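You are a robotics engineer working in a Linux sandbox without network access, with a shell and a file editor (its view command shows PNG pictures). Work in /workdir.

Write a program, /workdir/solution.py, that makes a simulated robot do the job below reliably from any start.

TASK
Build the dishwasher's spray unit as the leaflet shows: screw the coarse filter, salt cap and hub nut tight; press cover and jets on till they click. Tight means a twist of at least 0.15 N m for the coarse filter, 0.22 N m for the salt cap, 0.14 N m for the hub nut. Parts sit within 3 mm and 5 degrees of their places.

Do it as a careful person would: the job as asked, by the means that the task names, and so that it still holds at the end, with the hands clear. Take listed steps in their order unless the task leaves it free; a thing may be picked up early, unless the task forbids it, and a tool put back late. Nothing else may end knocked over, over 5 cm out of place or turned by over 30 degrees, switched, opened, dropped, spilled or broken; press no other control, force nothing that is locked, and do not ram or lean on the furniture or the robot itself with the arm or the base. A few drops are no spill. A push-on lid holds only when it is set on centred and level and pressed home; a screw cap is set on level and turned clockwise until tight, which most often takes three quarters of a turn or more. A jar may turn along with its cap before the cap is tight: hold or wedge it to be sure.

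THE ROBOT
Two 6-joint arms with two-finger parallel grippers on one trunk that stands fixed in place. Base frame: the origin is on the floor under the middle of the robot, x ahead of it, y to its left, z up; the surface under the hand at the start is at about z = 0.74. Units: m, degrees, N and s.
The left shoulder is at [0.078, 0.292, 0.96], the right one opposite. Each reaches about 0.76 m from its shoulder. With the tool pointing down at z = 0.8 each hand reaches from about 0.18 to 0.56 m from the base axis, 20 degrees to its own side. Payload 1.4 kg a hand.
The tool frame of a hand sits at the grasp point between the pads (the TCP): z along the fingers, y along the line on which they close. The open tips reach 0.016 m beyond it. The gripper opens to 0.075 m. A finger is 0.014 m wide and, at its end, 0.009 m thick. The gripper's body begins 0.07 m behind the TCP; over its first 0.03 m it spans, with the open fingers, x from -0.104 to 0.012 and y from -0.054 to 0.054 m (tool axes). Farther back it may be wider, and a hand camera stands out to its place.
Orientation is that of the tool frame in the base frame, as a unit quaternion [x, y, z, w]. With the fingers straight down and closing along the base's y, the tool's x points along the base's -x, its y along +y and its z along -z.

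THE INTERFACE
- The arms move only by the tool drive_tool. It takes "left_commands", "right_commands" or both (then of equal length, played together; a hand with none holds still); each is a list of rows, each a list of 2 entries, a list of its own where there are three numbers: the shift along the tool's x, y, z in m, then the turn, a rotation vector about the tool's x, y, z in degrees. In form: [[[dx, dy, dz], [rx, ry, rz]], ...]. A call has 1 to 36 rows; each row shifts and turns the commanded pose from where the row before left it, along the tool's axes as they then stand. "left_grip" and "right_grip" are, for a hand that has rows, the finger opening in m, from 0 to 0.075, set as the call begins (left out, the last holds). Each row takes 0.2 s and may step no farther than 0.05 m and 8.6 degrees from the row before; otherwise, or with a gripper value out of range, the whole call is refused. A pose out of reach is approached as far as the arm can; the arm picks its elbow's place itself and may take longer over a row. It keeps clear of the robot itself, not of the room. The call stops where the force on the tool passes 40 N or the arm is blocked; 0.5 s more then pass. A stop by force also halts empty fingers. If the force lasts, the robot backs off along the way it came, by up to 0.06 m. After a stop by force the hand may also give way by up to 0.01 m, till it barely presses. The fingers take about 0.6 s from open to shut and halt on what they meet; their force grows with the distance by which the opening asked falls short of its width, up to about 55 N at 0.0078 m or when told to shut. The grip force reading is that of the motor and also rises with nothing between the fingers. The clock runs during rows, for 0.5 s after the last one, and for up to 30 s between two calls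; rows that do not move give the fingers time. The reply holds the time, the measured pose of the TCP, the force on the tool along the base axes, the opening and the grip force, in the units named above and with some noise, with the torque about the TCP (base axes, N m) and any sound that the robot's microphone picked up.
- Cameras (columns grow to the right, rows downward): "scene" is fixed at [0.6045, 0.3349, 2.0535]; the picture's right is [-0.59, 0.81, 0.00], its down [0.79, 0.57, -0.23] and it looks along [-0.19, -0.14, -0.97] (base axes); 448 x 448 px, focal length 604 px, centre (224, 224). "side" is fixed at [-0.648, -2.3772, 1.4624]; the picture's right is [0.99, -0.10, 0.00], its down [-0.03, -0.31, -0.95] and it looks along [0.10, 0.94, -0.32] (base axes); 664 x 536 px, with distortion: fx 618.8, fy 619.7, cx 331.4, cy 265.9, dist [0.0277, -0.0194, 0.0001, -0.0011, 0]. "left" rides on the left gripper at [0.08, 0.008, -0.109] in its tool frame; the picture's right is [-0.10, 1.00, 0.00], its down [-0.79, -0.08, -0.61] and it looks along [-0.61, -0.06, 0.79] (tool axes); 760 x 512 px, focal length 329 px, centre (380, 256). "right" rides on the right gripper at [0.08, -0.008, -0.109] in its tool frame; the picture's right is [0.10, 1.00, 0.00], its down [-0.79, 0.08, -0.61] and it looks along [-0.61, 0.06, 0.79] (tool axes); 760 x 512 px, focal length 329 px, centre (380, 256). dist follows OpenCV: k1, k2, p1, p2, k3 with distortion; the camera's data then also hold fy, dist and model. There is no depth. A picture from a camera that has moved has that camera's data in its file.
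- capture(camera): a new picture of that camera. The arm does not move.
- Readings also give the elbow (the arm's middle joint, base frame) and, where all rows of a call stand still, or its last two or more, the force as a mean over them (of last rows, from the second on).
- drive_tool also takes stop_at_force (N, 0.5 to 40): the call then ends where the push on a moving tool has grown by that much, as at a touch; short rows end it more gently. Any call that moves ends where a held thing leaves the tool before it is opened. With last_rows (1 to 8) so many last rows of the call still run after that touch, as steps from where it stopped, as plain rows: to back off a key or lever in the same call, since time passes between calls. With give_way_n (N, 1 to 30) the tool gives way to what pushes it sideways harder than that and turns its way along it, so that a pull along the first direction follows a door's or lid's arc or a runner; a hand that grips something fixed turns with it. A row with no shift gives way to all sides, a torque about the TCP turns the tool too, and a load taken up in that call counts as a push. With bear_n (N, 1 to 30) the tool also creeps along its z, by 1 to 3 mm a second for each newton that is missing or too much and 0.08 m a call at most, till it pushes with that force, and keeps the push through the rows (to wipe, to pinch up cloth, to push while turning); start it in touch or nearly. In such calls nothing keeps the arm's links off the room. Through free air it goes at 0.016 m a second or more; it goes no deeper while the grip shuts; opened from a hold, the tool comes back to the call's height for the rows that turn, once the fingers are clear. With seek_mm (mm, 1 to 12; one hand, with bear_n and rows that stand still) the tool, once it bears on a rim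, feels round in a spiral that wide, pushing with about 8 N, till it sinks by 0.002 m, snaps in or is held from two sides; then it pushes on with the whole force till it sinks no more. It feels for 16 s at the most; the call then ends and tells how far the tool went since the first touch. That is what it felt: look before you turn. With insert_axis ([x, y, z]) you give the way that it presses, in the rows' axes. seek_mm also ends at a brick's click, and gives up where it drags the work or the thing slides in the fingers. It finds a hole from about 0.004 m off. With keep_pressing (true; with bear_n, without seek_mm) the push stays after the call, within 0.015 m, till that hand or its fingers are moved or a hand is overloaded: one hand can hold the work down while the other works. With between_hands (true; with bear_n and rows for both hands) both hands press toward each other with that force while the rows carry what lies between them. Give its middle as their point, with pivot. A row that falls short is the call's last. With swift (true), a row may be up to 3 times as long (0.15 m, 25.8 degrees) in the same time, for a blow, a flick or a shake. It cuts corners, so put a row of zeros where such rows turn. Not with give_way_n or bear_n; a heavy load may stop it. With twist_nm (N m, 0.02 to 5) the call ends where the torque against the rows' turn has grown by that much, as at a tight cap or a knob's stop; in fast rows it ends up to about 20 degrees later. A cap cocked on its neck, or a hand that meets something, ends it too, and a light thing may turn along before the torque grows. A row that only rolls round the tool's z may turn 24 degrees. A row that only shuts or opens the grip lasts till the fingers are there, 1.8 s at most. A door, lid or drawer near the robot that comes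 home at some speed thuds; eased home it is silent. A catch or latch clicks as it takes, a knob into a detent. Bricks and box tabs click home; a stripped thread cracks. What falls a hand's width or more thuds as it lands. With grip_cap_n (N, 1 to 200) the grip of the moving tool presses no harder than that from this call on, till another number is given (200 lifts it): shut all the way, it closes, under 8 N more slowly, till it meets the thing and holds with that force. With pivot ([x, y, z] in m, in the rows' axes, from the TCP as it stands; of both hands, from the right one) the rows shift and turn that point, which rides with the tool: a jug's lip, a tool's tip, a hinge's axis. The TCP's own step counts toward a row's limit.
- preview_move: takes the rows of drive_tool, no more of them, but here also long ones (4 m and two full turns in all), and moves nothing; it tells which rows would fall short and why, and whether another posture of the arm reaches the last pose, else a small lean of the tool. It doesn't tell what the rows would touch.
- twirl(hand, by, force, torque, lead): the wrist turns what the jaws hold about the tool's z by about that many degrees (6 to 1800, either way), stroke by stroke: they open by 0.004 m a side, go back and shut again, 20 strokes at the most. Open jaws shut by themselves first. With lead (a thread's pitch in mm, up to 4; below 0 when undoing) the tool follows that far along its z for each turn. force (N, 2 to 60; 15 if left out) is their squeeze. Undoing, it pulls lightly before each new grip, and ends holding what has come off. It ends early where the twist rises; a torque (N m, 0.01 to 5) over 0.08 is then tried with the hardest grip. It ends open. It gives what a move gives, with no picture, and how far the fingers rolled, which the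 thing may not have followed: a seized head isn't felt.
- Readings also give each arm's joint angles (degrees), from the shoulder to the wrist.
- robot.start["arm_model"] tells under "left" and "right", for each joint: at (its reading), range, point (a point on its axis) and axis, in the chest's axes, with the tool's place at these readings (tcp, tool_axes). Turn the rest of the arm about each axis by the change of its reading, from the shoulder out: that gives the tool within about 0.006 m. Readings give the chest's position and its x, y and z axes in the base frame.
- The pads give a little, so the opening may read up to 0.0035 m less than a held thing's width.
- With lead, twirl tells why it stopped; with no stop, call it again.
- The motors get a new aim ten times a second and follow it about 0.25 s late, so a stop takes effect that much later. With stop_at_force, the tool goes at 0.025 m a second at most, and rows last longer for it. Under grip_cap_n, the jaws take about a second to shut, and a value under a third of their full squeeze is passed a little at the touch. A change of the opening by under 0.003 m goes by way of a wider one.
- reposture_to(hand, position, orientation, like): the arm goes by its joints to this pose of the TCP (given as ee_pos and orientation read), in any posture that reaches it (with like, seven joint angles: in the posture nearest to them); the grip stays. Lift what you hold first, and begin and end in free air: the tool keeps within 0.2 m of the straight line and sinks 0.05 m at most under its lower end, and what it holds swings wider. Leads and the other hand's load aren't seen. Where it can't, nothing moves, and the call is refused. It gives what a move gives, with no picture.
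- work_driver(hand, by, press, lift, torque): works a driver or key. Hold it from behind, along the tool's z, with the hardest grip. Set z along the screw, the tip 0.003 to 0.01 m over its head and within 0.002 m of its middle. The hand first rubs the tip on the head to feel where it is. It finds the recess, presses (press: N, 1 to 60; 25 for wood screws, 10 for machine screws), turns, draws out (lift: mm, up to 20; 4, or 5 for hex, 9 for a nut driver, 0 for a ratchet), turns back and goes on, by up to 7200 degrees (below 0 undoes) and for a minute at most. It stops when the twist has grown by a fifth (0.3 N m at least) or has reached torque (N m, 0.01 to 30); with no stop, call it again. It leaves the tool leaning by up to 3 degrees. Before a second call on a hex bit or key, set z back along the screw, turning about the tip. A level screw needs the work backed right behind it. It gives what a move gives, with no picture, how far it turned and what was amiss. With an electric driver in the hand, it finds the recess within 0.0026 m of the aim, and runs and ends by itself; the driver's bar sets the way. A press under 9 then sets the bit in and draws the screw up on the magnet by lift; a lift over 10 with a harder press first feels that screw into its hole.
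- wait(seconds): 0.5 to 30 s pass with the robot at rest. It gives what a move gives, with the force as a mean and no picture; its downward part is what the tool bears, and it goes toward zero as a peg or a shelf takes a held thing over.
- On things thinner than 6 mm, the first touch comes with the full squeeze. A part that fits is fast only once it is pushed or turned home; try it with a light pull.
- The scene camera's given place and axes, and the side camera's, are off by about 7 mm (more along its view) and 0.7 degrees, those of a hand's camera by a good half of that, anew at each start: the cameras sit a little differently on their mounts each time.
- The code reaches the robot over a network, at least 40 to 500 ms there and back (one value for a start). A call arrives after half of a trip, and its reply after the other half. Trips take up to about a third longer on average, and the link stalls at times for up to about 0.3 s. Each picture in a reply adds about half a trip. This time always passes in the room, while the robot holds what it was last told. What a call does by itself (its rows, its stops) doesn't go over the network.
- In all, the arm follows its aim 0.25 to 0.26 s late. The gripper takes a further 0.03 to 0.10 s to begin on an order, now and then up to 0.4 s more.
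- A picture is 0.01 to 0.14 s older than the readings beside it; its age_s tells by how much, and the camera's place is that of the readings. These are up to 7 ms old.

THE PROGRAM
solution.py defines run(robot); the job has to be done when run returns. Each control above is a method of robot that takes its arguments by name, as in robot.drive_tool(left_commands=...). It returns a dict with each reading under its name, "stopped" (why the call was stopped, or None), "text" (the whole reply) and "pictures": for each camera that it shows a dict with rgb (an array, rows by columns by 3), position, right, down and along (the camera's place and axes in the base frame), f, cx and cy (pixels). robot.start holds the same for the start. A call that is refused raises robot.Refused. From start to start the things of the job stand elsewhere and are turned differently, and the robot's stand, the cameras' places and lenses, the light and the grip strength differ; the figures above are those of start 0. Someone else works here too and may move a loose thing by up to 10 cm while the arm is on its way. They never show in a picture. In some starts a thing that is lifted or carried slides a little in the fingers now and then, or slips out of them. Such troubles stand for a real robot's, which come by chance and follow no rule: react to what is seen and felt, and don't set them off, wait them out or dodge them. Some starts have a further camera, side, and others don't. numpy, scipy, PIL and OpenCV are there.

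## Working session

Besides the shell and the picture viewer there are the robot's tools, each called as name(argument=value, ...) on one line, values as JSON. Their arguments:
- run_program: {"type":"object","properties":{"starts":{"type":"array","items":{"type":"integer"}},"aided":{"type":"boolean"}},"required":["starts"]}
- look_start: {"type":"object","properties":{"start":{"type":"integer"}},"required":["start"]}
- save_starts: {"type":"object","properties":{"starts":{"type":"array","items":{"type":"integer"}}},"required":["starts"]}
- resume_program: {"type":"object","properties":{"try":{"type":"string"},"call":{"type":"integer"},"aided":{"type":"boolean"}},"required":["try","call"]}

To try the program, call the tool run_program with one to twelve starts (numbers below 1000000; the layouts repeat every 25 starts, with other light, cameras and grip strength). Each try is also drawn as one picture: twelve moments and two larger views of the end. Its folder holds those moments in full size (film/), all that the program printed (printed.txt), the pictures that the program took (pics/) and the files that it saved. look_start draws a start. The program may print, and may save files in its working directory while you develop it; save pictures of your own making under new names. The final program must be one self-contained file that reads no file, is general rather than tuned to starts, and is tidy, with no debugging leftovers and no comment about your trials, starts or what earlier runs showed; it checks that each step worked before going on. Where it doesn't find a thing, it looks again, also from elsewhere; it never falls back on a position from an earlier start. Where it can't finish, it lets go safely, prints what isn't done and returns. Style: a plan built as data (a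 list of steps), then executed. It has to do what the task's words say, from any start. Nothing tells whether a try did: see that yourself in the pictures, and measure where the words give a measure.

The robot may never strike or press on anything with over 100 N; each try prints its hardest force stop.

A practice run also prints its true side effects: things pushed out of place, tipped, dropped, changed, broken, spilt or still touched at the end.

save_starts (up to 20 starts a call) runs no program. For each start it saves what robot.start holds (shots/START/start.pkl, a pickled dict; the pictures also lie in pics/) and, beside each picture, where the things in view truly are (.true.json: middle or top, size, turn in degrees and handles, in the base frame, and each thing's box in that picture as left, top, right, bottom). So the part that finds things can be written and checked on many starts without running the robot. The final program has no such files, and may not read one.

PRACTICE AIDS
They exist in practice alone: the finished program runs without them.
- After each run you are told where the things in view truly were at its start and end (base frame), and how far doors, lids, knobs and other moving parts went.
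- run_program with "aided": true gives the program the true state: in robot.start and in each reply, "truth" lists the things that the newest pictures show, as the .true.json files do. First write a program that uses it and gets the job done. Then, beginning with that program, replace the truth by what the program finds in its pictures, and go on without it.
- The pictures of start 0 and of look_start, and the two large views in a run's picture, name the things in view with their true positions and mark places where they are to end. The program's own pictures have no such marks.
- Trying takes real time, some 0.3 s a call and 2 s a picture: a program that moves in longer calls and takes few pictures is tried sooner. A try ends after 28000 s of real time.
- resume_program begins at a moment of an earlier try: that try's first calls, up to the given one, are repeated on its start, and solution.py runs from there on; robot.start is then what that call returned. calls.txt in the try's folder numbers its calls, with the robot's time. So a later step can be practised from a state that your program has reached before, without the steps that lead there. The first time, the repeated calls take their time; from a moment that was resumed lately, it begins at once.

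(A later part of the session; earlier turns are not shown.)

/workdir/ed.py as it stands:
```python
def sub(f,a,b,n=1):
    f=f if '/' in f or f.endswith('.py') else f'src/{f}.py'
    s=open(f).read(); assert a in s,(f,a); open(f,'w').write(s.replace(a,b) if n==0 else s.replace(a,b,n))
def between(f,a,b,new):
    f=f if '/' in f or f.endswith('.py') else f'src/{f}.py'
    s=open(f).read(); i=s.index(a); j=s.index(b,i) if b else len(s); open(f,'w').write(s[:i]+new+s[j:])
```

```bash
cd /workdir; ls; ls src tmp/src_039; cat tmp/e.py
```

```text
__pycache__
an1.py
an10.py
an11.py
an12.py
an13.py
an14.py
an15.py
an16.py
an17.py
an18.py
an19.py
an2.py
an20.py
an21.py
an22.py
an23.py
an24.py
an25.py
an26.py
an27.py
an28.py
an29.py
an3.py
an30.py
an31.py
an32.py
an33.py
an34.py
an35.py
an36.py
an37.py
an38.py
an39.py
an4.py
an40.py
an41.py
an42.py
an43.py
an44.py
an45.py
an46.py
an47.py
an48.py
an49.py
an5.py
an50.py
an51.py
an52.py
an53.py
an54.py
an55.py
an56.py
an57.py
an58.py
an6.py
an60.py
an61.py
an62.py
an63.py
an7.py
an8.py
an9.py
ba0.py
ba1.py
base.py
cal0.py
dev.py
ed.py
exp1.py
exp10.py
exp11.py
exp12.py
exp13.py
exp14.py
exp15.py
exp16.py
exp17.py
exp18.py
exp2.py
exp3.py
exp4.py
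exp5.py
exp6.py
exp7.py
exp8.py
exp9.py
f.sh
fin.py
grip0.py
grip1.py
hgt.py
ins.py
kin.py
last.py
lint.py
mk.sh
mont.py
mv.py
nt.sh
old
ov.py
pics
pos.py
refine.py
runs
shape_old.py
shots
sn.py
solution.py
src
start0
stat1.py
stat2.py
stiff0.py
t_arm.py
t_tub.py
tmp
truth.py
vt.py
wp.py
wpa.sh
zoom.py
src:
HEAD
ORDER
arm.py
devhooks.py
geom.py
job.py
main.py
models.py
mount.py
parts.py
planner.py
shape.py
skills.py
vision.py
world.py

tmp/src_039:
HEAD
ORDER
arm.py
devhooks.py
geom.py
job.py
main.py
models.py
mount.py
parts.py
planner.py
shape.py
skills.py
vision.py
world.py
from ed import *
between('models','def hand_spheres','    body = ','''def hand_spheres(width):
    """Rows of centre and radius that fill the stepped fingers, the gripper's body, the camera and the wrist."""
    finger = np.array([(x, y, z, r) for y, z, r, xs in (
        (4.7, 11.5, 4.5, (-2.8, 3.2)), (5, 1, 4.8, (-27, -18, -8, 3)),
        (7, -17, 5, (-45,)), (15, -17, 5, (-45, -29, -13, 3.5)),
        (11, -39, 7, (-73,)), (20.5, -39, 7, (-73, -54, -35, -15, 4.5)),
        (12, -55, 8, (-88,)), (20, -55, 8, (-88, 3.5))) for x in xs]) + (0, 500 * width, 0, 0)
''')
sub('models','and the leaflet, which leans away','and the leaflets, which lean away')
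sub('models','LEAFLET = Shape(boxes=[((0, -0.22, -0.05), (0.3, 0.27, 0.33))])','LEAFLETS = Shape(boxes=[((0, -0.22, -0.05), (0.3, 0.27, 0.33)), ((0, -0.9, -0.05), (0.3, -0.40, 0.33))])')
sub('vision','LEAFLET,','LEAFLETS,')
open('src/shape.py','a').write('''

class Toppled(Shape):
    """A shape in another posture."""

    def __init__(self, shape, stance):
        super().__init__([np.sort(apply(stance, shape.bounds), 0)])
        directions = shape.edges[:, 3:12].reshape(-1, 3) @ stance[:3, :3].T
        self.edges = np.c_[apply(stance, shape.edges[:, :3]), directions.reshape(-1, 9), shape.edges[:, 12:]]
        self.upright, self.back = shape, inverse(stance)

    def hides(self, eye, points, margin=0.0):
        return self.upright.hides(apply(self.back, eye), apply(self.back, points), margin)

    def distance(self, points):
        return self.upright.distance(apply(self.back, points))
''')
sub('parts','''def knob_shape(radius, height, bevel, cue):
    return Shape().cylinder(radius, 0, height, bevel=bevel, cue=cue)
''','''def knob_shape(radius, height, bevel, cue, socket):
    shape = Shape().cylinder(radius, 0, height, bevel=bevel, cue=cue)
    shape.circle((0, 0, 0), socket, face=-1, hole=True, crease=True, cue=LIGHT, count=32)
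    return shape
''')
sub('parts','0.0024, GREEN)','0.0024, GREEN, 0.021)')
sub('parts','0.0024, BLUE)','0.0024, BLUE, 0.0095)')
sub('parts','0.0018, ANY)','0.0018, ANY, 0.012)')
sub('parts','0.002, RED)','0.002, RED, 0.005)')
sub('parts','0.0018, ORANGE)','0.0018, ORANGE, 0.0048)')
sub('parts','0.0015, ANY)','0.0015, ANY, 0.0048)')
sub('parts','''def coarse_filter_shape():''','''def coarse_filter_shape(handle=True):''')
sub('parts','''    shape.block((-0.0246, -0.006, 0.045), (0.0246, 0.006, 0.0557), count=16, bevel=0.0012)''','''    shape.block((-0.0246, -0.006, 0.045), (0.0246, 0.006, 0.0557), count=16 * handle, bevel=0.0012)''')
sub('parts','''0 if it is round

''','''0 if it is round
    tipped: int = 0   # the degrees by which it has fallen over toward its x

''')
open('src/parts.py','a').write('''


def stance(kind, degrees):
    """The pose of a part that rests on the bench tipped that far toward x, with its middle over the origin."""
    at = pose(rotation=turn(Y, float(degrees))) @ pose(-kind.shape.bounds[1, 2] / 2 * Z)
    rims = kind.shape.edges[kind.shape.edges[:, 6:9].any(1)]
    return shifted(at, -np.min(apply(at, rims[:, :3])[:, 2] - rims[:, 12]) * Z)


def fallen(kind, degrees, shape=None, paint=None):
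    """A round part as it is seen and gripped on its side or on its head."""
    at, plain, height = stance(kind, degrees), kind.grips[-1], kind.shape.bounds[1, 2]
    lying = degrees < 180
    x, _, z = apply(at, (min(plain.height + 0.008, height - 0.007) if lying else height / 2) * Z)
    grip = Grip(plain.width, max(0.001, z - 0.008), ACROSS * lying, (float(x), 0))
    return Kind(kind.name, Toppled(shape or kind.shape, at), paint or kind.paint, 1.5 * z if lying else height, (grip,), 360 * lying, degrees)


# How each part can come to rest: upright, on its side and on its head.
POSTURES = {name: [kind] for name, kind in KINDS.items()}
POSTURES["coarse filter"].append(fallen(KINDS["coarse filter"], 82, coarse_filter_shape(handle=False)))
POSTURES[CUP] += [fallen(KINDS[CUP], 90, paint=(-0.06, -0.15, 0.13)), fallen(KINDS[CUP], 180)]
for knob in "salt cap", "hub nut", "pump cover", "drain valve", "orange jet", "white jet":
    POSTURES[knob] += [fallen(KINDS[knob], 90), fallen(KINDS[knob], 180)]


def end_over_end(kind, at):
    """The posture and the pose with the same outline but the ends swapped."""
    postures = POSTURES[kind.name]
    if len(postures) > 1 and kind is postures[1]:
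        return kind, at @ pose(rotation=turn(Z, 180.0))
    return postures[2 - postures.index(kind)] if len(postures) > 2 else kind, at
''')
sub('vision','''    count: int = 0

''','''    count: int = 0
    kind: Kind = None   # the posture in which a part was fitted

''')
sub('vision','''    shunned: tuple''','''    upset: bool = False       # True once it may have fallen
    shunned: tuple''')
between('vision','    def level(self',None,'''    def level(self, kind, at):
        """The height at which a part would stand there: on the bench, in or on the tub, or for a ring on the rest's bar."""
        if TUB.hides(100 * Z, at[None, :3, 3] * (1, 1, 0))[0]:
            sinks = at[1, 3] > -0.045 and kind.radius < 0.05 and self.named("mesh plate")[0].loose
            return FLOOR if sinks else PLATE_TOP
        if kind.face > 0.007 or kind.period:
            return 0.0
        return REST_TOP * (self.rest.pose is None or np.all(np.abs(apply(inverse(self.rest.pose), at[:3, 3])[:2]) < (0.062, 0.014)))

    def recognise(self, picture, part, kind, at, flattest=0.5):
        """The fit if the picture shows the part in about that posture and pose, and whether the place was in plain view."""
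        others = picture.screens(kind.shape, at, self.things(part))
        whole = len(picture.edges(kind.shape, at, masked=False)[0])
        shown = len(picture.edges(kind.shape, at, others)[0]) / max(whole, 1)
        steep = unit(picture.camera[:3, 3] - at[:3, 3])[2]
        if shown < 0.55 or steep < flattest:
            return None, False
        doubt = spread((8, 8, 1.5 * (kind.radius > 0.05)), (0, 0, 8 * bool(kind.period)))
        fit = replace(picture.fit(kind.shape, at, doubt, others, reach=9), kind=kind)
        if kind.period:
            fit = replace(picture.fit(kind.shape, at, doubt, others, reach=3, guess=fit.pose), kind=kind)
        if part.upset:
            twin, there = end_over_end(kind, fit.pose)
            other = replace(picture.fit(twin.shape, there, doubt, others, reach=3), kind=twin)
            fit = other if other.count * other.share ** 2 > 1.15 * fit.count * fit.share ** 2 else fit
        if fit.good(0.64, 0.45 * whole) and (painted(picture, kind, fit.pose, others) or part.pose is not None and fit.share > 0.82):
            return fit, True
        return None, shown > 0.8 and steep > 0.6

    def free(self, part, kind, at):
        """Whether the part could stand there without being in or on a fixture or a larger thing."""
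        cores = [apply(at, kind.spheres[:, :3] * (1, 1, flat)) for flat in (1, 0.1)]
        smaller = [other for other in self.parts[self.parts.index(part):] if other.kind.name != kind.name and other.loose]
        return all(np.mean(shape.distance(apply(inverse(there), core)) < 0) < 0.25 for shape, there in self.things(part, *smaller) for core in cores)

    def update(self, picture):
        """Follows the loose parts that a picture shows and searches it for missing ones."""
        for part in (part for part in self.parts if part.loose):
            if part.pose is not None:
                part.pose[2, 3] = self.level(part.kind, part.pose)
                fit, plain = self.recognise(picture, part, part.kind, part.pose)
                if plain:
                    self.place(part, fit)
            if part.pose is None or not self.free(part, part.kind, part.pose):
                part.pose = None
                self.place(part, max(self.search(picture, part), key=lambda fit: fit.share, default=None))

    def place(self, part, fit):
        """Notes a part as a fit has it, or as missing."""
        part.kind, part.pose = (fit.kind, fit.pose) if fit else (part.kind, None)
        if fit:
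            part.pose[2, 3] = self.level(part.kind, part.pose)

    def search(self, picture, part):
        """The fits of a missing part in a picture. One that may have fallen is also sought on its side and on the tub."""
        upright = KINDS[part.kind.name]
        levels = {self.level(upright, self.rest.pose), 0.0} if self.rest.pose is not None else {self.level(upright, pose(X))}
        if part.upset:
            levels |= {self.level(upright, pose((*xy, 0))) for xy in (NECK, SUMP)}
        for kind, level in product(POSTURES[upright.name][:1 + part.upset], levels):
            for at in candidates(picture, kind, level, AREA, self.fixed[:1]):
                if self.level(kind, at) == level and self.free(part, kind, at):
                    fit = self.recognise(picture, part, kind, at)[0]
                    if fit and self.free(part, fit.kind, fit.pose):
                        yield fit
                        break
''')
sub('models','POST_TOP = 0.020, 0.056, 0.075, 0.0815,','POST_TOP = 0.020, 0.056, 0.075, 0.078, 0.0815,')
sub('models','DECK, RIM, NECK_TOP','DECK, PLATE_TOP, RIM, NECK_TOP')
sub('skills','''        part.pose = self.scene.recognise(picture, part, before, 0.25)[0]
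        if part.pose is None or np.linalg.norm(part.pose[:3, 3] - before[:3, 3]) > 0.008:
            self.scene.update(picture)
            raise Failure("it is not where it was")
''','''        fit = self.scene.recognise(picture, part, part.kind, before, 0.25)[0]
        if not fit or fit.kind is not part.kind or np.linalg.norm(difference(fit.pose, before) * (1, 1, 1, 0, 0, 0.008)) > 0.008:
            self.scene.place(part, fit)
            part.upset = True
            self.scene.update(picture)
            raise Failure("it is not where it was")
        part.pose = fit.pose
''')
sub('skills','''        arm.push(arm.held[2, 3], 6)
        note("aside", said(arm.reply), mm(arm.held, target))
''','''        for force in 6, 9, 12:
            if arm.held[2, 3] > target[2, 3] + 0.0012:
                arm.push(arm.held[2, 3] - target[2, 3], force)
                note("aside", said(arm.reply), mm(arm.held, target))
''')
sub('skills','''    def rake(self''','''    def stand_up(self, part):
        """Sets a fallen part on its foot again, a quarter turn at a time."""
        while part.kind.tipped:
            after, lean = raised(part.kind)
            carry = self.fetch(part, lambda: rightings(self.arms, part, self.scene.things(part)))
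            self.lay_aside(carry.arm, carry.target)
            part.kind, part.pose = after, carry.target @ inverse(lean)

    def rake(self''')
sub('planner','''def trailing(''','''def raised(kind):
    """A fallen part's next posture toward upright, and its pose in that one's frame from which it sinks into it by itself."""
    upright, after = KINDS[kind.name], POSTURES[kind.name][POSTURES[kind.name].index(kind) - 1]
    length, _, height = np.ptp(after.shape.bounds, axis=0)
    return after, stance(upright, after.tipped + min(0.4 * np.degrees(np.arctan2(length, height)), 20)) @ inverse(stance(upright, kind.tipped))


def rightings(arms, part, things):
    """The ways to take a fallen part with the hand leaning one way, and set it down raised with the hand leaning the other."""
    (after, lean), grip, found = raised(part.kind), part.kind.grips[0], []
    angle = np.degrees(np.linalg.norm(rotvec(lean[:3, :3])))
    for arm, camera in product(arms, (46, 40, 34)):
        for hold in hold_for(grip, 180, camera), hold_for(grip, 0, camera - angle):
            carry = relay(Part(after), [Carry(0, arm, grip, lean @ hold)], holds(arms, after.grips[:1], (0,)), things, things)
            if carry.arm:
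                found.append(replace(carry, hold=hold, bite=hold, target=carry.target @ lean))
    return sorted(found, key=lambda carry: carry.cost)


def trailing(''')
sub('planner','''    for tool in part.shunned:
        costs += 8 * (np.linalg.norm(difference(sources @ carry.bite, tool) * np.repeat((20, 3), 3), axis=1) < 1)
''','''    costs += part.shuns(sources @ carry.bite)
''')
sub('planner','''def leaving(carry, targets, rise, things):
    """The carry with the best of these places to bring the part down on."""
    costs = place_costs(carry.arm, targets, carry.grip, carry.hold, rise, things, carry.swing)
''','''def leaving(carry, part, targets, rise, things):
    """The carry with the best of these places to bring the part down on."""
    costs = place_costs(carry.arm, targets, carry.grip, carry.hold, rise, things, carry.swing) + part.shuns(targets @ carry.hold)
''')
sub('vision','''in which it has been tried
''','''in which it has been tried

    def shuns(self, tools):
        """The extra cost of tool poses that are near those."""
        return sum(8 * (np.linalg.norm(difference(tools, tool) * np.repeat((20, 3), 3), axis=1) < 1) for tool in self.shunned)
''')
sub('mount','leaving(carry, seats,','leaving(carry, part, seats,')
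sub('mount','leaving(carry, blade.pose[None]','leaving(carry, blade, blade.pose[None]')
sub('mount','''        raise Failure("it does not go home")''','''        arm.part.upset = True
        arm.part.shunned += (seat @ carry.hold,)
        raise Failure("it does not go home")''')
sub('mount','''        for _ in range(4):
            depth =''','''        for _ in range(3):
            depth =''')
sub('mount','''            part.pose, part.loose = None, True
            del self''','''            part.pose, part.loose, part.upset = None, True, True
            del self''')
sub('mount','part.pose, part.loose, arm.part = None, True, None','part.pose, part.loose, part.upset, arm.part = None, True, True, None')
sub('mount','''        helper = NO_CARRY if step.base''','''        self.stand_up(part)
        helper = NO_CARRY if step.base''')
sub('mount','''        self.survey([part for part in self.scene.parts if part.loose])
        for step''','''        self.survey([part for part in self.scene.parts if part.loose])
        for part in (part for part in self.scene.parts if part.pose is not None):
            self.stand_up(part)
        for step''')
```

```bash
cd /workdir; cp tmp/src_039/* src/; cat ed.py; cat mk.sh fin.py; cat src/HEAD src/geom.py src/shape.py src/models.py src/parts.py
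```

```text
def sub(f,a,b,n=1):
    f=f if '/' in f or f.endswith('.py') else f'src/{f}.py'
    s=open(f).read(); assert a in s,(f,a); open(f,'w').write(s.replace(a,b) if n==0 else s.replace(a,b,n))
def between(f,a,b,new):
    f=f if '/' in f or f.endswith('.py') else f'src/{f}.py'
    s=open(f).read(); i=s.index(a); j=s.index(b,i) if b else len(s); open(f,'w').write(s[:i]+new+s[j:])
#!/bin/bash
# mk.sh [tail.py] : development build
cd /workdir; (for m in $(cat src/ORDER) devhooks; do cat src/$m.py; done; cat src/main.py; echo; echo "_run = run
def run(robot): _run(Counting(robot, robot.start))"; for f in "$@"; do cat $f; done) > solution.py; python3 -m py_compile solution.py
"""final build: src without the development notes"""
import re,sys
head=open('src/HEAD').read()
s=''.join(open(f'src/{m}.py').read() for m in open('src/ORDER').read().split()+['main'])
s=''.join(l for l in s.splitlines(True) if not re.match(r'\s*(note|snap)\(|\s*if more or stopped: note\(',l))
assert not re.search(r'\b(note|snap|mm|said)\(',s)
open(sys.argv[1] if len(sys.argv)>1 else 'solution.py','w').write(head+s); compile(head+s,'s','exec')
"""Builds the dishwasher's spray unit by working through PLAN.

Everything is found by fitting edge models to the hand cameras' pictures. The same pictures, with the
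tub as a target, calibrate both arms. Each part is looked at before it is gripped, in the hand, and in
its place; a press has to click and a screw has to pass its twist. After a mishap the step is tried again.
"""
import re
from dataclasses import dataclass, replace
from functools import cached_property, lru_cache
from itertools import product

import cv2
import numpy as np
from scipy.optimize import least_squares
from scipy.spatial.transform import Rotation

# ---------------------------------------------------------------- poses (4 x 4 matrices)

X, Y, Z = np.eye(3)


def unit(v):
    return v / (np.linalg.norm(v, axis=-1, keepdims=True) + 1e-12)


def dot(a, b):
    return np.sum(a * b, -1)


def rot(vector):
    """The rotation matrices of rotation vectors in radians."""
    return Rotation.from_rotvec(np.array(vector, float).reshape(-1, 3)).as_matrix().reshape(np.shape(vector) + (3,))


def turn(axis, degrees):
    return rot(axis * np.radians(degrees)[..., None])


def rotvec(matrix):
    return Rotation.from_matrix(matrix).as_rotvec()


def turned(rotation, vector):
    return (rotation @ np.asarray(vector, float)[..., None])[..., 0]


def angle_about(axis, a, b):
    """The degrees by which a has to turn about the axis to point like b."""
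    return np.degrees(np.arctan2(dot(axis, np.cross(a, b)), dot(a, b) - dot(a, axis) * dot(b, axis)))


def pose(position=(0, 0, 0), rotation=np.eye(3)):
    T = np.zeros(np.broadcast_shapes(np.shape(position)[:-1], rotation.shape[:-2]) + (4, 4))
    T[..., :3, :3], T[..., :3, 3], T[..., 3, 3] = rotation, position, 1
    return T


def inverse(T):
    back = np.swapaxes(T[..., :3, :3], -1, -2)
    return pose(-turned(back, T[..., :3, 3]), back)


def apply(T, points):
    """The points as a pose carries them; for many poses, all of the points for each."""
    return np.asarray(points) @ np.swapaxes(T[..., :3, :3], -1, -2) + (T[:3, 3] if T.ndim == 2 else T[:, None, :3, 3])


def nudged(T, step):
    """T shifted by step[:3] and turned about its own origin by step[3:], along the outer axes."""
    return pose(T[..., :3, 3] + step[..., :3], rot(step[..., 3:]) @ T[..., :3, :3])


def difference(A, B):
    """The step that nudges B into A."""
    return np.concatenate([A[..., :3, 3] - B[..., :3, 3], rotvec(A[..., :3, :3] @ np.swapaxes(B[..., :3, :3], -1, -2))], -1)


def shifted(T, shift):
    return pose(T[..., :3, 3] + shift, T[..., :3, :3])


def heading(T):
    return np.degrees(np.arctan2(T[1, 0], T[0, 0]))


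def wrap(degrees, period=360.0):
    return (degrees + period / 2) % period - period / 2


# ---------------------------------------------------------------- shapes of things

# A cue weighs lightness, red against green and yellow against blue so that a thing stands out from its ground.
ANY, LIGHT, DARK, GREY = (0, 0, 0), (1, 0, 0), (-1, 0, 0), (0, -0.5, -2)


class Shape:
    """A thing as a camera sees it: points along its edges, and solids that hide what lies behind.

    An edge point has a tangent, the normals of its two faces, the radius of its rounding and a cue. It
    counts where it is part of the outline or, if it is a crease, wherever one of its faces is seen.
    """

    def __init__(self, boxes=(), tubes=()):
        self.edges = np.zeros((0, 17))
        self.boxes, self.tubes = [np.array(box) for box in boxes], list(tubes)

    @cached_property
    def bounds(self):
        corners = np.vstack(self.boxes + [[(x - r, y - r, low), (x + r, y + r, high)] for x, y, _, r, low, high in self.tubes] + [self.edges[:, :3]])
        return np.array([corners.min(0), corners.max(0)])

    def edge(self, points, tangent, one, other, bevel=0.0, cue=ANY, crease=False):
        rows = np.zeros((len(points), 17))
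        rows[:, 0:3] = points - bevel * (np.asarray(one) + other)
        rows[:, 3:6], rows[:, 6:9], rows[:, 9:12], rows[:, 12:] = tangent, one, other, (bevel, crease, *cue)
        self.edges = np.vstack([self.edges, rows])

    def circle(self, centre, radius, face=1, hole=False, count=48, **look):
        """The upper (face 1) or lower (face -1) rim of an upright cylinder or hole."""
        angles = (np.arange(count) + 0.5) * 2 * np.pi / count
        out = np.c_[np.cos(angles), np.sin(angles), np.zeros(count)]
        self.edge(centre + radius * out, np.cross(Z, out), face * Z, -out if hole else out, **look)

    def line(self, start, end, one, other, count=20, **look):
        start, end = np.array(start), np.array(end)
        self.edge(start + np.linspace(0.06, 0.94, count)[:, None] * (end - start), unit(end - start), one, other, **look)

    def cylinder(self, radius, low, high, xy=(0, 0), bore=0.0, bevel=0.0005, cue=ANY, count=48, foot=True):
        self.circle((*xy, high), radius, count=count, bevel=bevel, cue=cue)
        if foot:
            self.circle((*xy, low), radius, face=-1, count=count, bevel=bevel, cue=cue)
        heights = np.linspace(low, high, 3 + min(10, int(count * (high - low) / (6 * radius))))[1:-1]
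        for side in (1, -1):
            self.edge([(*xy, z) for z in heights], side * Z, np.zeros(3), np.zeros(3), bevel=radius, cue=cue)
        self.tubes.append((*xy, bore, radius, low, high))
        return self

    def block(self, low, high, count=10, **look):
        corners = np.array([low, high])
        for a, b, c in ((0, 1, 2), (1, 2, 0), (2, 0, 1)):
            for i, j in ((0, 0), (0, 1), (1, 0), (1, 1)):
                ends = corners.copy()
                ends[:, b], ends[:, c] = corners[i, b], corners[j, c]
                self.line(*ends, (2 * i - 1) * np.eye(3)[b], (2 * j - 1) * np.eye(3)[c],
                          count=int(count * np.ptp(ends[:, a]) / np.ptp(corners, axis=0).max() + 0.5), **look)
        self.boxes.append(corners)

    def outline(self, eye):
        """The edge points as they lie for an eye there, the way out of the thing at each, and which of them show."""
        core, tangent, one, other = np.hsplit(self.edges[:, :12], 4)
        bevel = self.edges[:, 12:13]
        ray = core - eye
        across = ray - np.sum(ray * tangent, 1, keepdims=True) * tangent
        out = unit(np.cross(tangent, ray))
        flank = ~one.any(1)
        fronts = (np.sum(one * ray, 1) < 0).astype(int) + (np.sum(other * ray, 1) < 0)
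        creased = (fronts == 2) & (self.edges[:, 13] > 0)
        out *= np.where(flank | (np.sum(out * np.where(creased[:, None], other, one + other), 1) > 0), 1, -1)[:, None]
        sine = np.clip(bevel / (np.linalg.norm(across, axis=1, keepdims=True) + 1e-9), 0, 0.99)
        lean = np.where(creased[:, None], unit(one + other), out * np.sqrt(1 - sine ** 2) - unit(across) * sine)
        return core + bevel * lean, out, flank | (fronts == 1) | creased

    def hides(self, eye, points, margin=0.0):
        """Which of the points the thing's solids hide from the eye."""
        ray = points - eye
        ray = np.where(np.abs(ray) < 1e-9, 1e-9, ray)
        hidden = np.zeros(len(points), bool)
        for low, high in self.boxes:
            a, b = (low - margin - eye) / ray, (high + margin - eye) / ray
            hidden |= np.maximum(np.minimum(a, b).max(1), 0) < np.minimum(np.maximum(a, b).min(1), 1)
        for x, y, bore, radius, low, high in self.tubes:
            a, b = (low - margin - eye[2]) / ray[:, 2], (high + margin - eye[2]) / ray[:, 2]
            enter, leave = np.maximum(np.minimum(a, b), 0), np.minimum(np.maximum(a, b), 1)
            offset, flat = eye[:2] - (x, y), ray[:, :2]
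            nearest = np.clip(-(flat @ offset) / np.sum(flat * flat, 1), enter, leave)
            near, first, last = (np.linalg.norm(offset + t[:, None] * flat, axis=1) for t in (nearest, enter, leave))
            hidden |= (enter < leave) & (near < radius + margin) & (np.maximum(first, last) > bore - margin)
        return hidden

    def distance(self, points):
        """How far each point lies outside the thing's solids."""
        points, nearest = np.ascontiguousarray(points.T), np.inf
        for low, high in self.boxes:
            beyond = np.maximum(low[:, None] - points, points - high[:, None])
            nearest = np.minimum(nearest, np.sqrt(np.sum(np.maximum(beyond, 0) ** 2, 0)) + np.minimum(beyond.max(0), 0))
        for x, y, _, radius, low, high in self.tubes:
            side = np.sqrt((points[0] - x) ** 2 + (points[1] - y) ** 2) - radius
            end = np.maximum(low - points[2], points[2] - high)
            outside = np.sqrt(np.maximum(side, 0) ** 2 + np.maximum(end, 0) ** 2)
            nearest = np.minimum(nearest, outside + np.minimum(np.maximum(side, end), 0))
        return nearest


# The tub's frame stands on the bench under the post, with y toward the sump. Each part's frame is under its middle.
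BENCH = 0.74
NECK, SUMP, DRAIN = (0, -0.078), (0, 0.095), (-0.036, 0.040)
BELLY, FLOOR, DECK, RIM, NECK_TOP, SHOULDER, POST_TOP = 0.020, 0.056, 0.075, 0.0815, 0.0935, 0.098, 0.132
PEGS = (0.130, 0.072)


def tub_shape():
    shape, side, near, step, far = Shape(), 0.075, -0.110, -0.050, 0.150
    for s in (1, -1):
        shape.line((s * side, near, DECK), (s * side, step - 0.003, DECK), Z, s * X, 12, cue=DARK)
        shape.line((s * side, step, RIM), (s * side, far, RIM), Z, s * X, 36, cue=DARK, bevel=0.0027)
        shape.line((s * side, near, BELLY), (s * side, near, DECK), -Y, s * X, 6, cue=DARK)
        shape.boxes.append(np.sort([(s * 0.0735, step, BELLY), (s * 0.067, far - 0.0015, RIM - 0.0015)], axis=0))
    shape.line((-side, near, DECK), (side, near, DECK), Z, -Y, 28, cue=DARK)
    shape.line((-side, far, RIM), (side, far, RIM), Z, Y, 28, cue=DARK, bevel=0.0027)
    shape.boxes += [np.array(box) for box in (
        ((-side, near, BELLY), (side, step, DECK)), ((-side, step, BELLY), (side, far, FLOOR)),
        ((-0.0735, step, BELLY), (0.0735, step + 0.008, RIM - 0.0015)),
        ((-0.0735, far - 0.008, BELLY), (0.0735, far - 0.0015, RIM - 0.0015)))]
    shape.cylinder(0.0201, DECK, NECK_TOP, NECK, bevel=0.0017, cue=LIGHT, foot=False)
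    shape.circle((*NECK, NECK_TOP), 0.016, hole=True, crease=True, cue=LIGHT)
    shape.cylinder(0.014, FLOOR, SHOULDER, bevel=0.0015, cue=LIGHT, foot=False, count=32)
    shape.cylinder(0.009, SHOULDER - 0.003, POST_TOP, bevel=0.0007, cue=LIGHT, foot=False, count=32)
    shape.circle((*SUMP, FLOOR), 0.0284, hole=True, crease=True, cue=LIGHT)
    shape.circle((*DRAIN, FLOOR), 0.0095, hole=True, crease=True, cue=LIGHT, count=24)
    return shape


TIP = 0.016   # from the grasp point to the fingertips
# One finger's outline as its own camera sees it, in the tool's frame with the fingers shut.
FINGER = np.array([(-44.0, 1.65, -28), (-7.8, -0.2, 15), (4.7, 0.1, 16.3), (5.6, 2.6, 16), (5.7, 7.3, -11.3), (6.4, 22.8, -50)]) / 1000


def finger_corners(width, side):
    return (FINGER + (0, width / 2, 0)) * (1, side, 1)


def fingers_shape(width):
    shape = Shape()
    for side in (1, -1):
        corners = finger_corners(width, side)
        for start, end, count in zip(corners, corners[1:], (13, 4, 1, 8, 12)):
            points = start + np.arange(1, count + 1)[:, None] / (count + 2 if count > 12 else count + 1) * (end - start)
            shape.edge(points, side * unit(end - start), np.zeros(3), np.zeros(3), cue=DARK)
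    return shape


def hand_spheres(width):
    """Rows of centre and radius that fill the fingers, the gripper's body, the camera and the wrist."""
    finger = [(x, r, z, r) for z, r, xs in (
        (10.5, 4.5, (-7, -2.5, 2.5)), (3, 4.7, (-17, -7, 2.3)), (-6, 5.5, (-29, -14, 1.5)),
        (-17, 8, (-41, -21, -1)), (-30, 10.5, (-57, -39, -21, -3)), (-46, 12, (-75, -52, -28, -5))) for x in xs]
    edge = [(2.5, y, z, 4) for y, z in ((12, -23), (15.5, -36), (18.5, -47), (21, -58))]
    finger = np.array(finger + edge) + (0, 500 * width, 0, 0)
    body = [(x, y, -74, 17) for x in np.linspace(-91, -1, 5) for y in np.linspace(-41, 41, 4)]
    behind = [(82, -10, -104, 20), (82, 10, -104, 20), (84, 0, -126, 24), (40, 0, -125, 24), (-44, 0, -135, 64), (-44, 0, -195, 60), (-44, 0, -255, 60)]
    return np.vstack([finger, finger * (1, -1, 1, 1), body, behind]) / 1000


TUB = tub_shape()
HAND = Shape([((-0.11, -0.06, -0.3), (0.1, 0.06, -0.05)), ((-0.07, -0.045, -0.05), (0.01, 0.045, TIP))])   # as the other hand must avoid it
# What else stands around the tub: its feet and hose, the wall, the next kit, and the leaflet, which leans away.
FIXTURES = Shape(
    boxes=[((-0.101, -0.102, 0), (0.101, -0.076, 0.007)), ((-0.101, 0.114, 0), (-0.05, 0.141, 0.007)), ((0.05, 0.114, 0), (0.101, 0.141, 0.007)),
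           ((0.07, 0.049, 0.024), (0.100, 0.071, 0.046)), ((-1, 0.402, 0), (0.6, 0.5, 1)), ((0.008, -0.495, 0), (0.108, -0.425, 0.08)),
           ((-0.2, -0.9, 0), (0.3, -0.475, 0.08)), ((0.125, -0.5, 0), (0.225, -0.43, 0.02))],
    tubes=[(-0.05, -0.41, 0, 0.021, 0, 0.05)])
LEAFLET = Shape(boxes=[((0, -0.22, -0.05), (0.3, 0.27, 0.33))]), pose((0.280, 0, 0), turn(Y, 34.0))
BENCH_EDGE = -0.131   # along x
AREA = (-0.19, -0.46), (0.30, 0.40)
# The robot's trunk in its base frame: a slab, a mast and the feet of both arms.
TRUNK = Shape(boxes=[((-0.08, -0.43, 0.795), (0.1665, 0.43, 0.865))], tubes=[(x, y, 0, 0.055, 0.86, 1.2) for x, y in ((0, 0), (0.06, 0.3), (0.06, -0.3))])


# ---------------------------------------------------------------- the parts

RED, ORANGE, YELLOW, GREEN, BLUE = (0, 1, 0), (0, 0.5, 0.5), (0, 0, 0.9), (0, -1, 0), (0, -0.3, -0.8)
STEEL = (0.35, -0.4, -1.8)


def knob_shape(radius, height, bevel, cue):
    return Shape().cylinder(radius, 0, height, bevel=bevel, cue=cue)


def ring_shape(radius, bore, height, cue):
    shape = Shape().cylinder(radius, 0, height, bore=bore, cue=cue)
    shape.circle((0, 0, height), bore, hole=True, cue=cue)
    shape.circle((0, 0, 0), bore, hole=True, face=-1, cue=cue)
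    return shape


CUP, CUP_BORE = "fine filter", 0.0247   # it is open at both ends


def fine_filter_shape():
    shape = Shape().cylinder(0.0282, 0.052, 0.0657, bore=CUP_BORE, bevel=0.0001, cue=BLUE, count=64)
    shape.circle((0, 0, 0.0657), CUP_BORE, hole=True, cue=BLUE)
    shape.circle((0, 0, 0), 0.0282, face=-1, cue=BLUE)
    shape.tubes.append((0, 0, 0.024, 0.0275, 0, 0.052))
    return shape


def coarse_filter_shape():
    shape = Shape().cylinder(0.0281, 0.040, 0.045, cue=STEEL, count=64).cylinder(0.0224, 0, 0.040, count=32)
    shape.circle((0, 0, 0.045), 0.0181, hole=True, crease=True, cue=LIGHT, count=32)
    shape.block((-0.0246, -0.006, 0.045), (0.0246, 0.006, 0.0557), count=16, bevel=0.0012)
    return shape


PLATE_HOLES, PLATE_HANDLE = ((-0.0452, 0.0292), (0.0502, 0.0152)), np.array([(-0.0072, -0.0424, 0.003), (0.031, -0.0292, 0.0187)])


def plate_shape():
    shape = Shape()
    shape.block((-0.0932, -0.0682, 0), (0.0932, 0.0682, 0.003), count=40, cue=GREY)
    shape.boxes.clear()
    for x, radius in PLATE_HOLES:
        shape.circle((x, 0, 0.003), radius, hole=True, crease=True, cue=STEEL)
    shape.block(*PLATE_HANDLE, count=10, bevel=0.001)
    shape.boxes.append(np.array([(-0.093, -0.068, 0), (0.093, 0.068, 0.002)]))
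    return shape


BLADE = ((0.022, 0.0503, 0.140), (0.0186, 0.0208, 0.0126))
BLADE_TOP, HUB_TOP, PEG_TOP = 0.013, 0.016, 0.018


def spray_arm_shape():
    shape = Shape().cylinder(0.023, 0, HUB_TOP, bore=0.0094, bevel=0.002)
    shape.circle((0, 0, HUB_TOP), 0.0094, hole=True, crease=True, cue=LIGHT, count=32)
    for end in (1, -1):
        for peg in PEGS:
            shape.cylinder(0.00385, BLADE_TOP, PEG_TOP, (end * peg, 0), bevel=0.0003, cue=DARK, count=12)
        for side, (height, face) in product((1, -1), ((BLADE_TOP, Z), (0.003, -Z))):
            corners = np.c_[np.transpose(BLADE) * (end, side), [height] * 3]
            for a, b, count in zip(corners, corners[1:], (5, 18)):
                shape.line(a, b, face, unit(np.cross(b - a, Z)) * -end * side, count, bevel=0.001)
        shape.line((end * 0.1492, -0.004, BLADE_TOP), (end * 0.1492, 0.004, BLADE_TOP), Z, end * X, 3, bevel=0.001)
    shape.boxes += [np.array([(-x, -y, 0.003), (x, y, BLADE_TOP - 0.001)]) for x, y in ((0.148, 0.011), (0.105, 0.015), (0.075, 0.018))]
    return shape


REST_TOP = 0.014


def rest_shape():
    shape = Shape()
    shape.block((-0.062, -0.032, 0), (0.062, 0.032, 0.004), count=24, cue=STEEL)
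    shape.boxes.append(np.array([(-0.059, -0.009, 0), (0.059, 0.009, REST_TOP)]))
    return shape


@dataclass(frozen=True)
class Grip:
    """The fingers close on this width, over a point of the part and with their tips at a height above its foot."""
    width: float
    height: float
    yaws: tuple = ()      # of the tool against the part; none if any will do
    xy: tuple = (0, 0)
    mounts: bool = True   # False if it only serves to fetch the part
    risk: float = 0       # its cost against the plainest grip
    roll: float = 0       # by which the fingers' line slopes till the part has lined up with them
    spare: float = 0.007  # by which the fingers open wider, at the least

    @property
    def opening(self):
        return self.width + max(self.spare, 0.18 * self.width)


@dataclass(frozen=True)
class Kind:
    name: str
    shape: Shape
    paint: tuple      # red against green, yellow against blue, and the tolerance, as shares of the brightness
    face: float       # the height of what is seen from above
    grips: tuple      # the plainest first
    period: int = 0   # the turn after which the part looks the same; 0 if it is round

    @cached_property
    def radius(self):
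        return np.hypot(*self.shape.outline(100 * Z)[0][:, :2].T).max()

    @cached_property
    def fetch_grips(self):
        """All grips; for a round part also those off its middle, those at its top, and those with one finger higher than the other."""
        plain, grips = self.grips[-1], list(self.grips)
        if plain.yaws:
            return grips
        heights = [plain.height] + [self.face - 0.007] * bool(self.face > plain.height + 0.011)
        for height, (aside, risk) in product(heights, ((0, 0), (0.003, 3), (-0.003, 5), (-0.005 - self.radius / 5, 14))):
            if aside or height > plain.height:
                grips.append(replace(plain, height=height, xy=(aside, 0), risk=plain.risk + risk + 5 * (height > plain.height)))
        for roll in 7, -7, 15, -15, 23, -23:
            sine = abs(np.sin(np.radians(roll)))
            low, high = 0.001 + (plain.opening / 2 + 0.004) * sine, self.face - 0.0045 - plain.width / 2 * sine
            if low <= high:
                grips.append(replace(plain, height=float(np.clip(plain.height, low, high)), roll=roll, risk=3 + abs(roll) / 2))
        return grips

    @cached_property
    def spheres(self):
        """Rows of centre and radius that roughly fill the part."""
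        step = min(0.008, self.radius / 2)
        across = np.arange(-int(self.radius / step), int(self.radius / step) + 1)[::1 if self.radius < 0.02 else 2] * step
        grid = np.stack(np.meshgrid(across, across, np.arange(step, 0.07, 2 * step)), -1).reshape(-1, 3)
        grid = grid[self.shape.distance(grid) < step * 0.9]
        return np.c_[grid, np.full(len(grid), step)]


WHITE_PAINT, STEEL_PAINT, ORANGE_PAINT, BLUE_PAINT = (-0.004, -0.009, 0.07), (-0.012, -0.026, 0.036), (0.22, 0.24, 0.1), (-0.10, -0.26, 0.1)
ACROSS, ALONG = (0, 180), (90, 270, 70, 110, 250, 290)
BLADE_GRIPS = tuple(grip for end in (1, -1) for grip in (
    Grip(0.0077, BLADE_TOP + 0.0005, ALONG, (end * PEGS[1], 0), False, 5), Grip(0.0275, 0.003, ACROSS, (end * 0.13, 0), False, 10)))
KINDS = {kind.name: kind for kind in (
    Kind("mesh plate", plate_shape(), STEEL_PAINT, 0.003, (Grip(0.012, 0.005, ACROSS, (0.010, -0.036)), Grip(0.038, 0.005, (90, 270), (0.012, -0.036), risk=3)), 360),
    Kind("spray arm", spray_arm_shape(), STEEL_PAINT, BLADE_TOP, (Grip(0.046, 0.004, ACROSS), *BLADE_GRIPS), 180),
    Kind("washer rest", rest_shape(), (-0.038, -0.003, 0.036), 0.004, (), 180),
    Kind("fine filter", fine_filter_shape(), BLUE_PAINT, 0.066, (Grip(0.056, 0.057),)),
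    Kind("coarse filter", coarse_filter_shape(), STEEL_PAINT, 0.046, (Grip(0.012, 0.0475, ACROSS), Grip(0.056, 0.034, mounts=False, risk=3)), 180),
    Kind("salt cap", knob_shape(0.026, 0.020, 0.0024, GREEN), (-0.26, 0.03, 0.1), 0.020, (Grip(0.052, 0.005),)),
    Kind("salt seal", ring_shape(0.026, 0.021, 0.005, ORANGE), ORANGE_PAINT, 0.005, (Grip(0.052, 0.0005),)),
    Kind("bearing washer", ring_shape(0.017, 0.010, 0.006, YELLOW), (0.065, 0.28, 0.09), 0.006, (Grip(0.034, 0.0005),)),
    Kind("hub nut", knob_shape(0.0165, 0.018, 0.0024, BLUE), BLUE_PAINT, 0.018, (Grip(0.033, 0.004),)),
    Kind("pump cover", knob_shape(0.016, 0.016, 0.0018, ANY), WHITE_PAINT, 0.016, (Grip(0.032, 0.004),)),
    Kind("drain valve", knob_shape(0.009, 0.022, 0.002, RED), (0.37, 0.21, 0.08), 0.022, (Grip(0.018, 0.014),)),
    Kind("orange jet", knob_shape(0.008, 0.016, 0.0018, ORANGE), ORANGE_PAINT, 0.016, (Grip(0.016, 0.004),)),
    Kind("white jet", knob_shape(0.008, 0.013, 0.0015, ANY), WHITE_PAINT, 0.013, (Grip(0.016, 0.003),)))}
```

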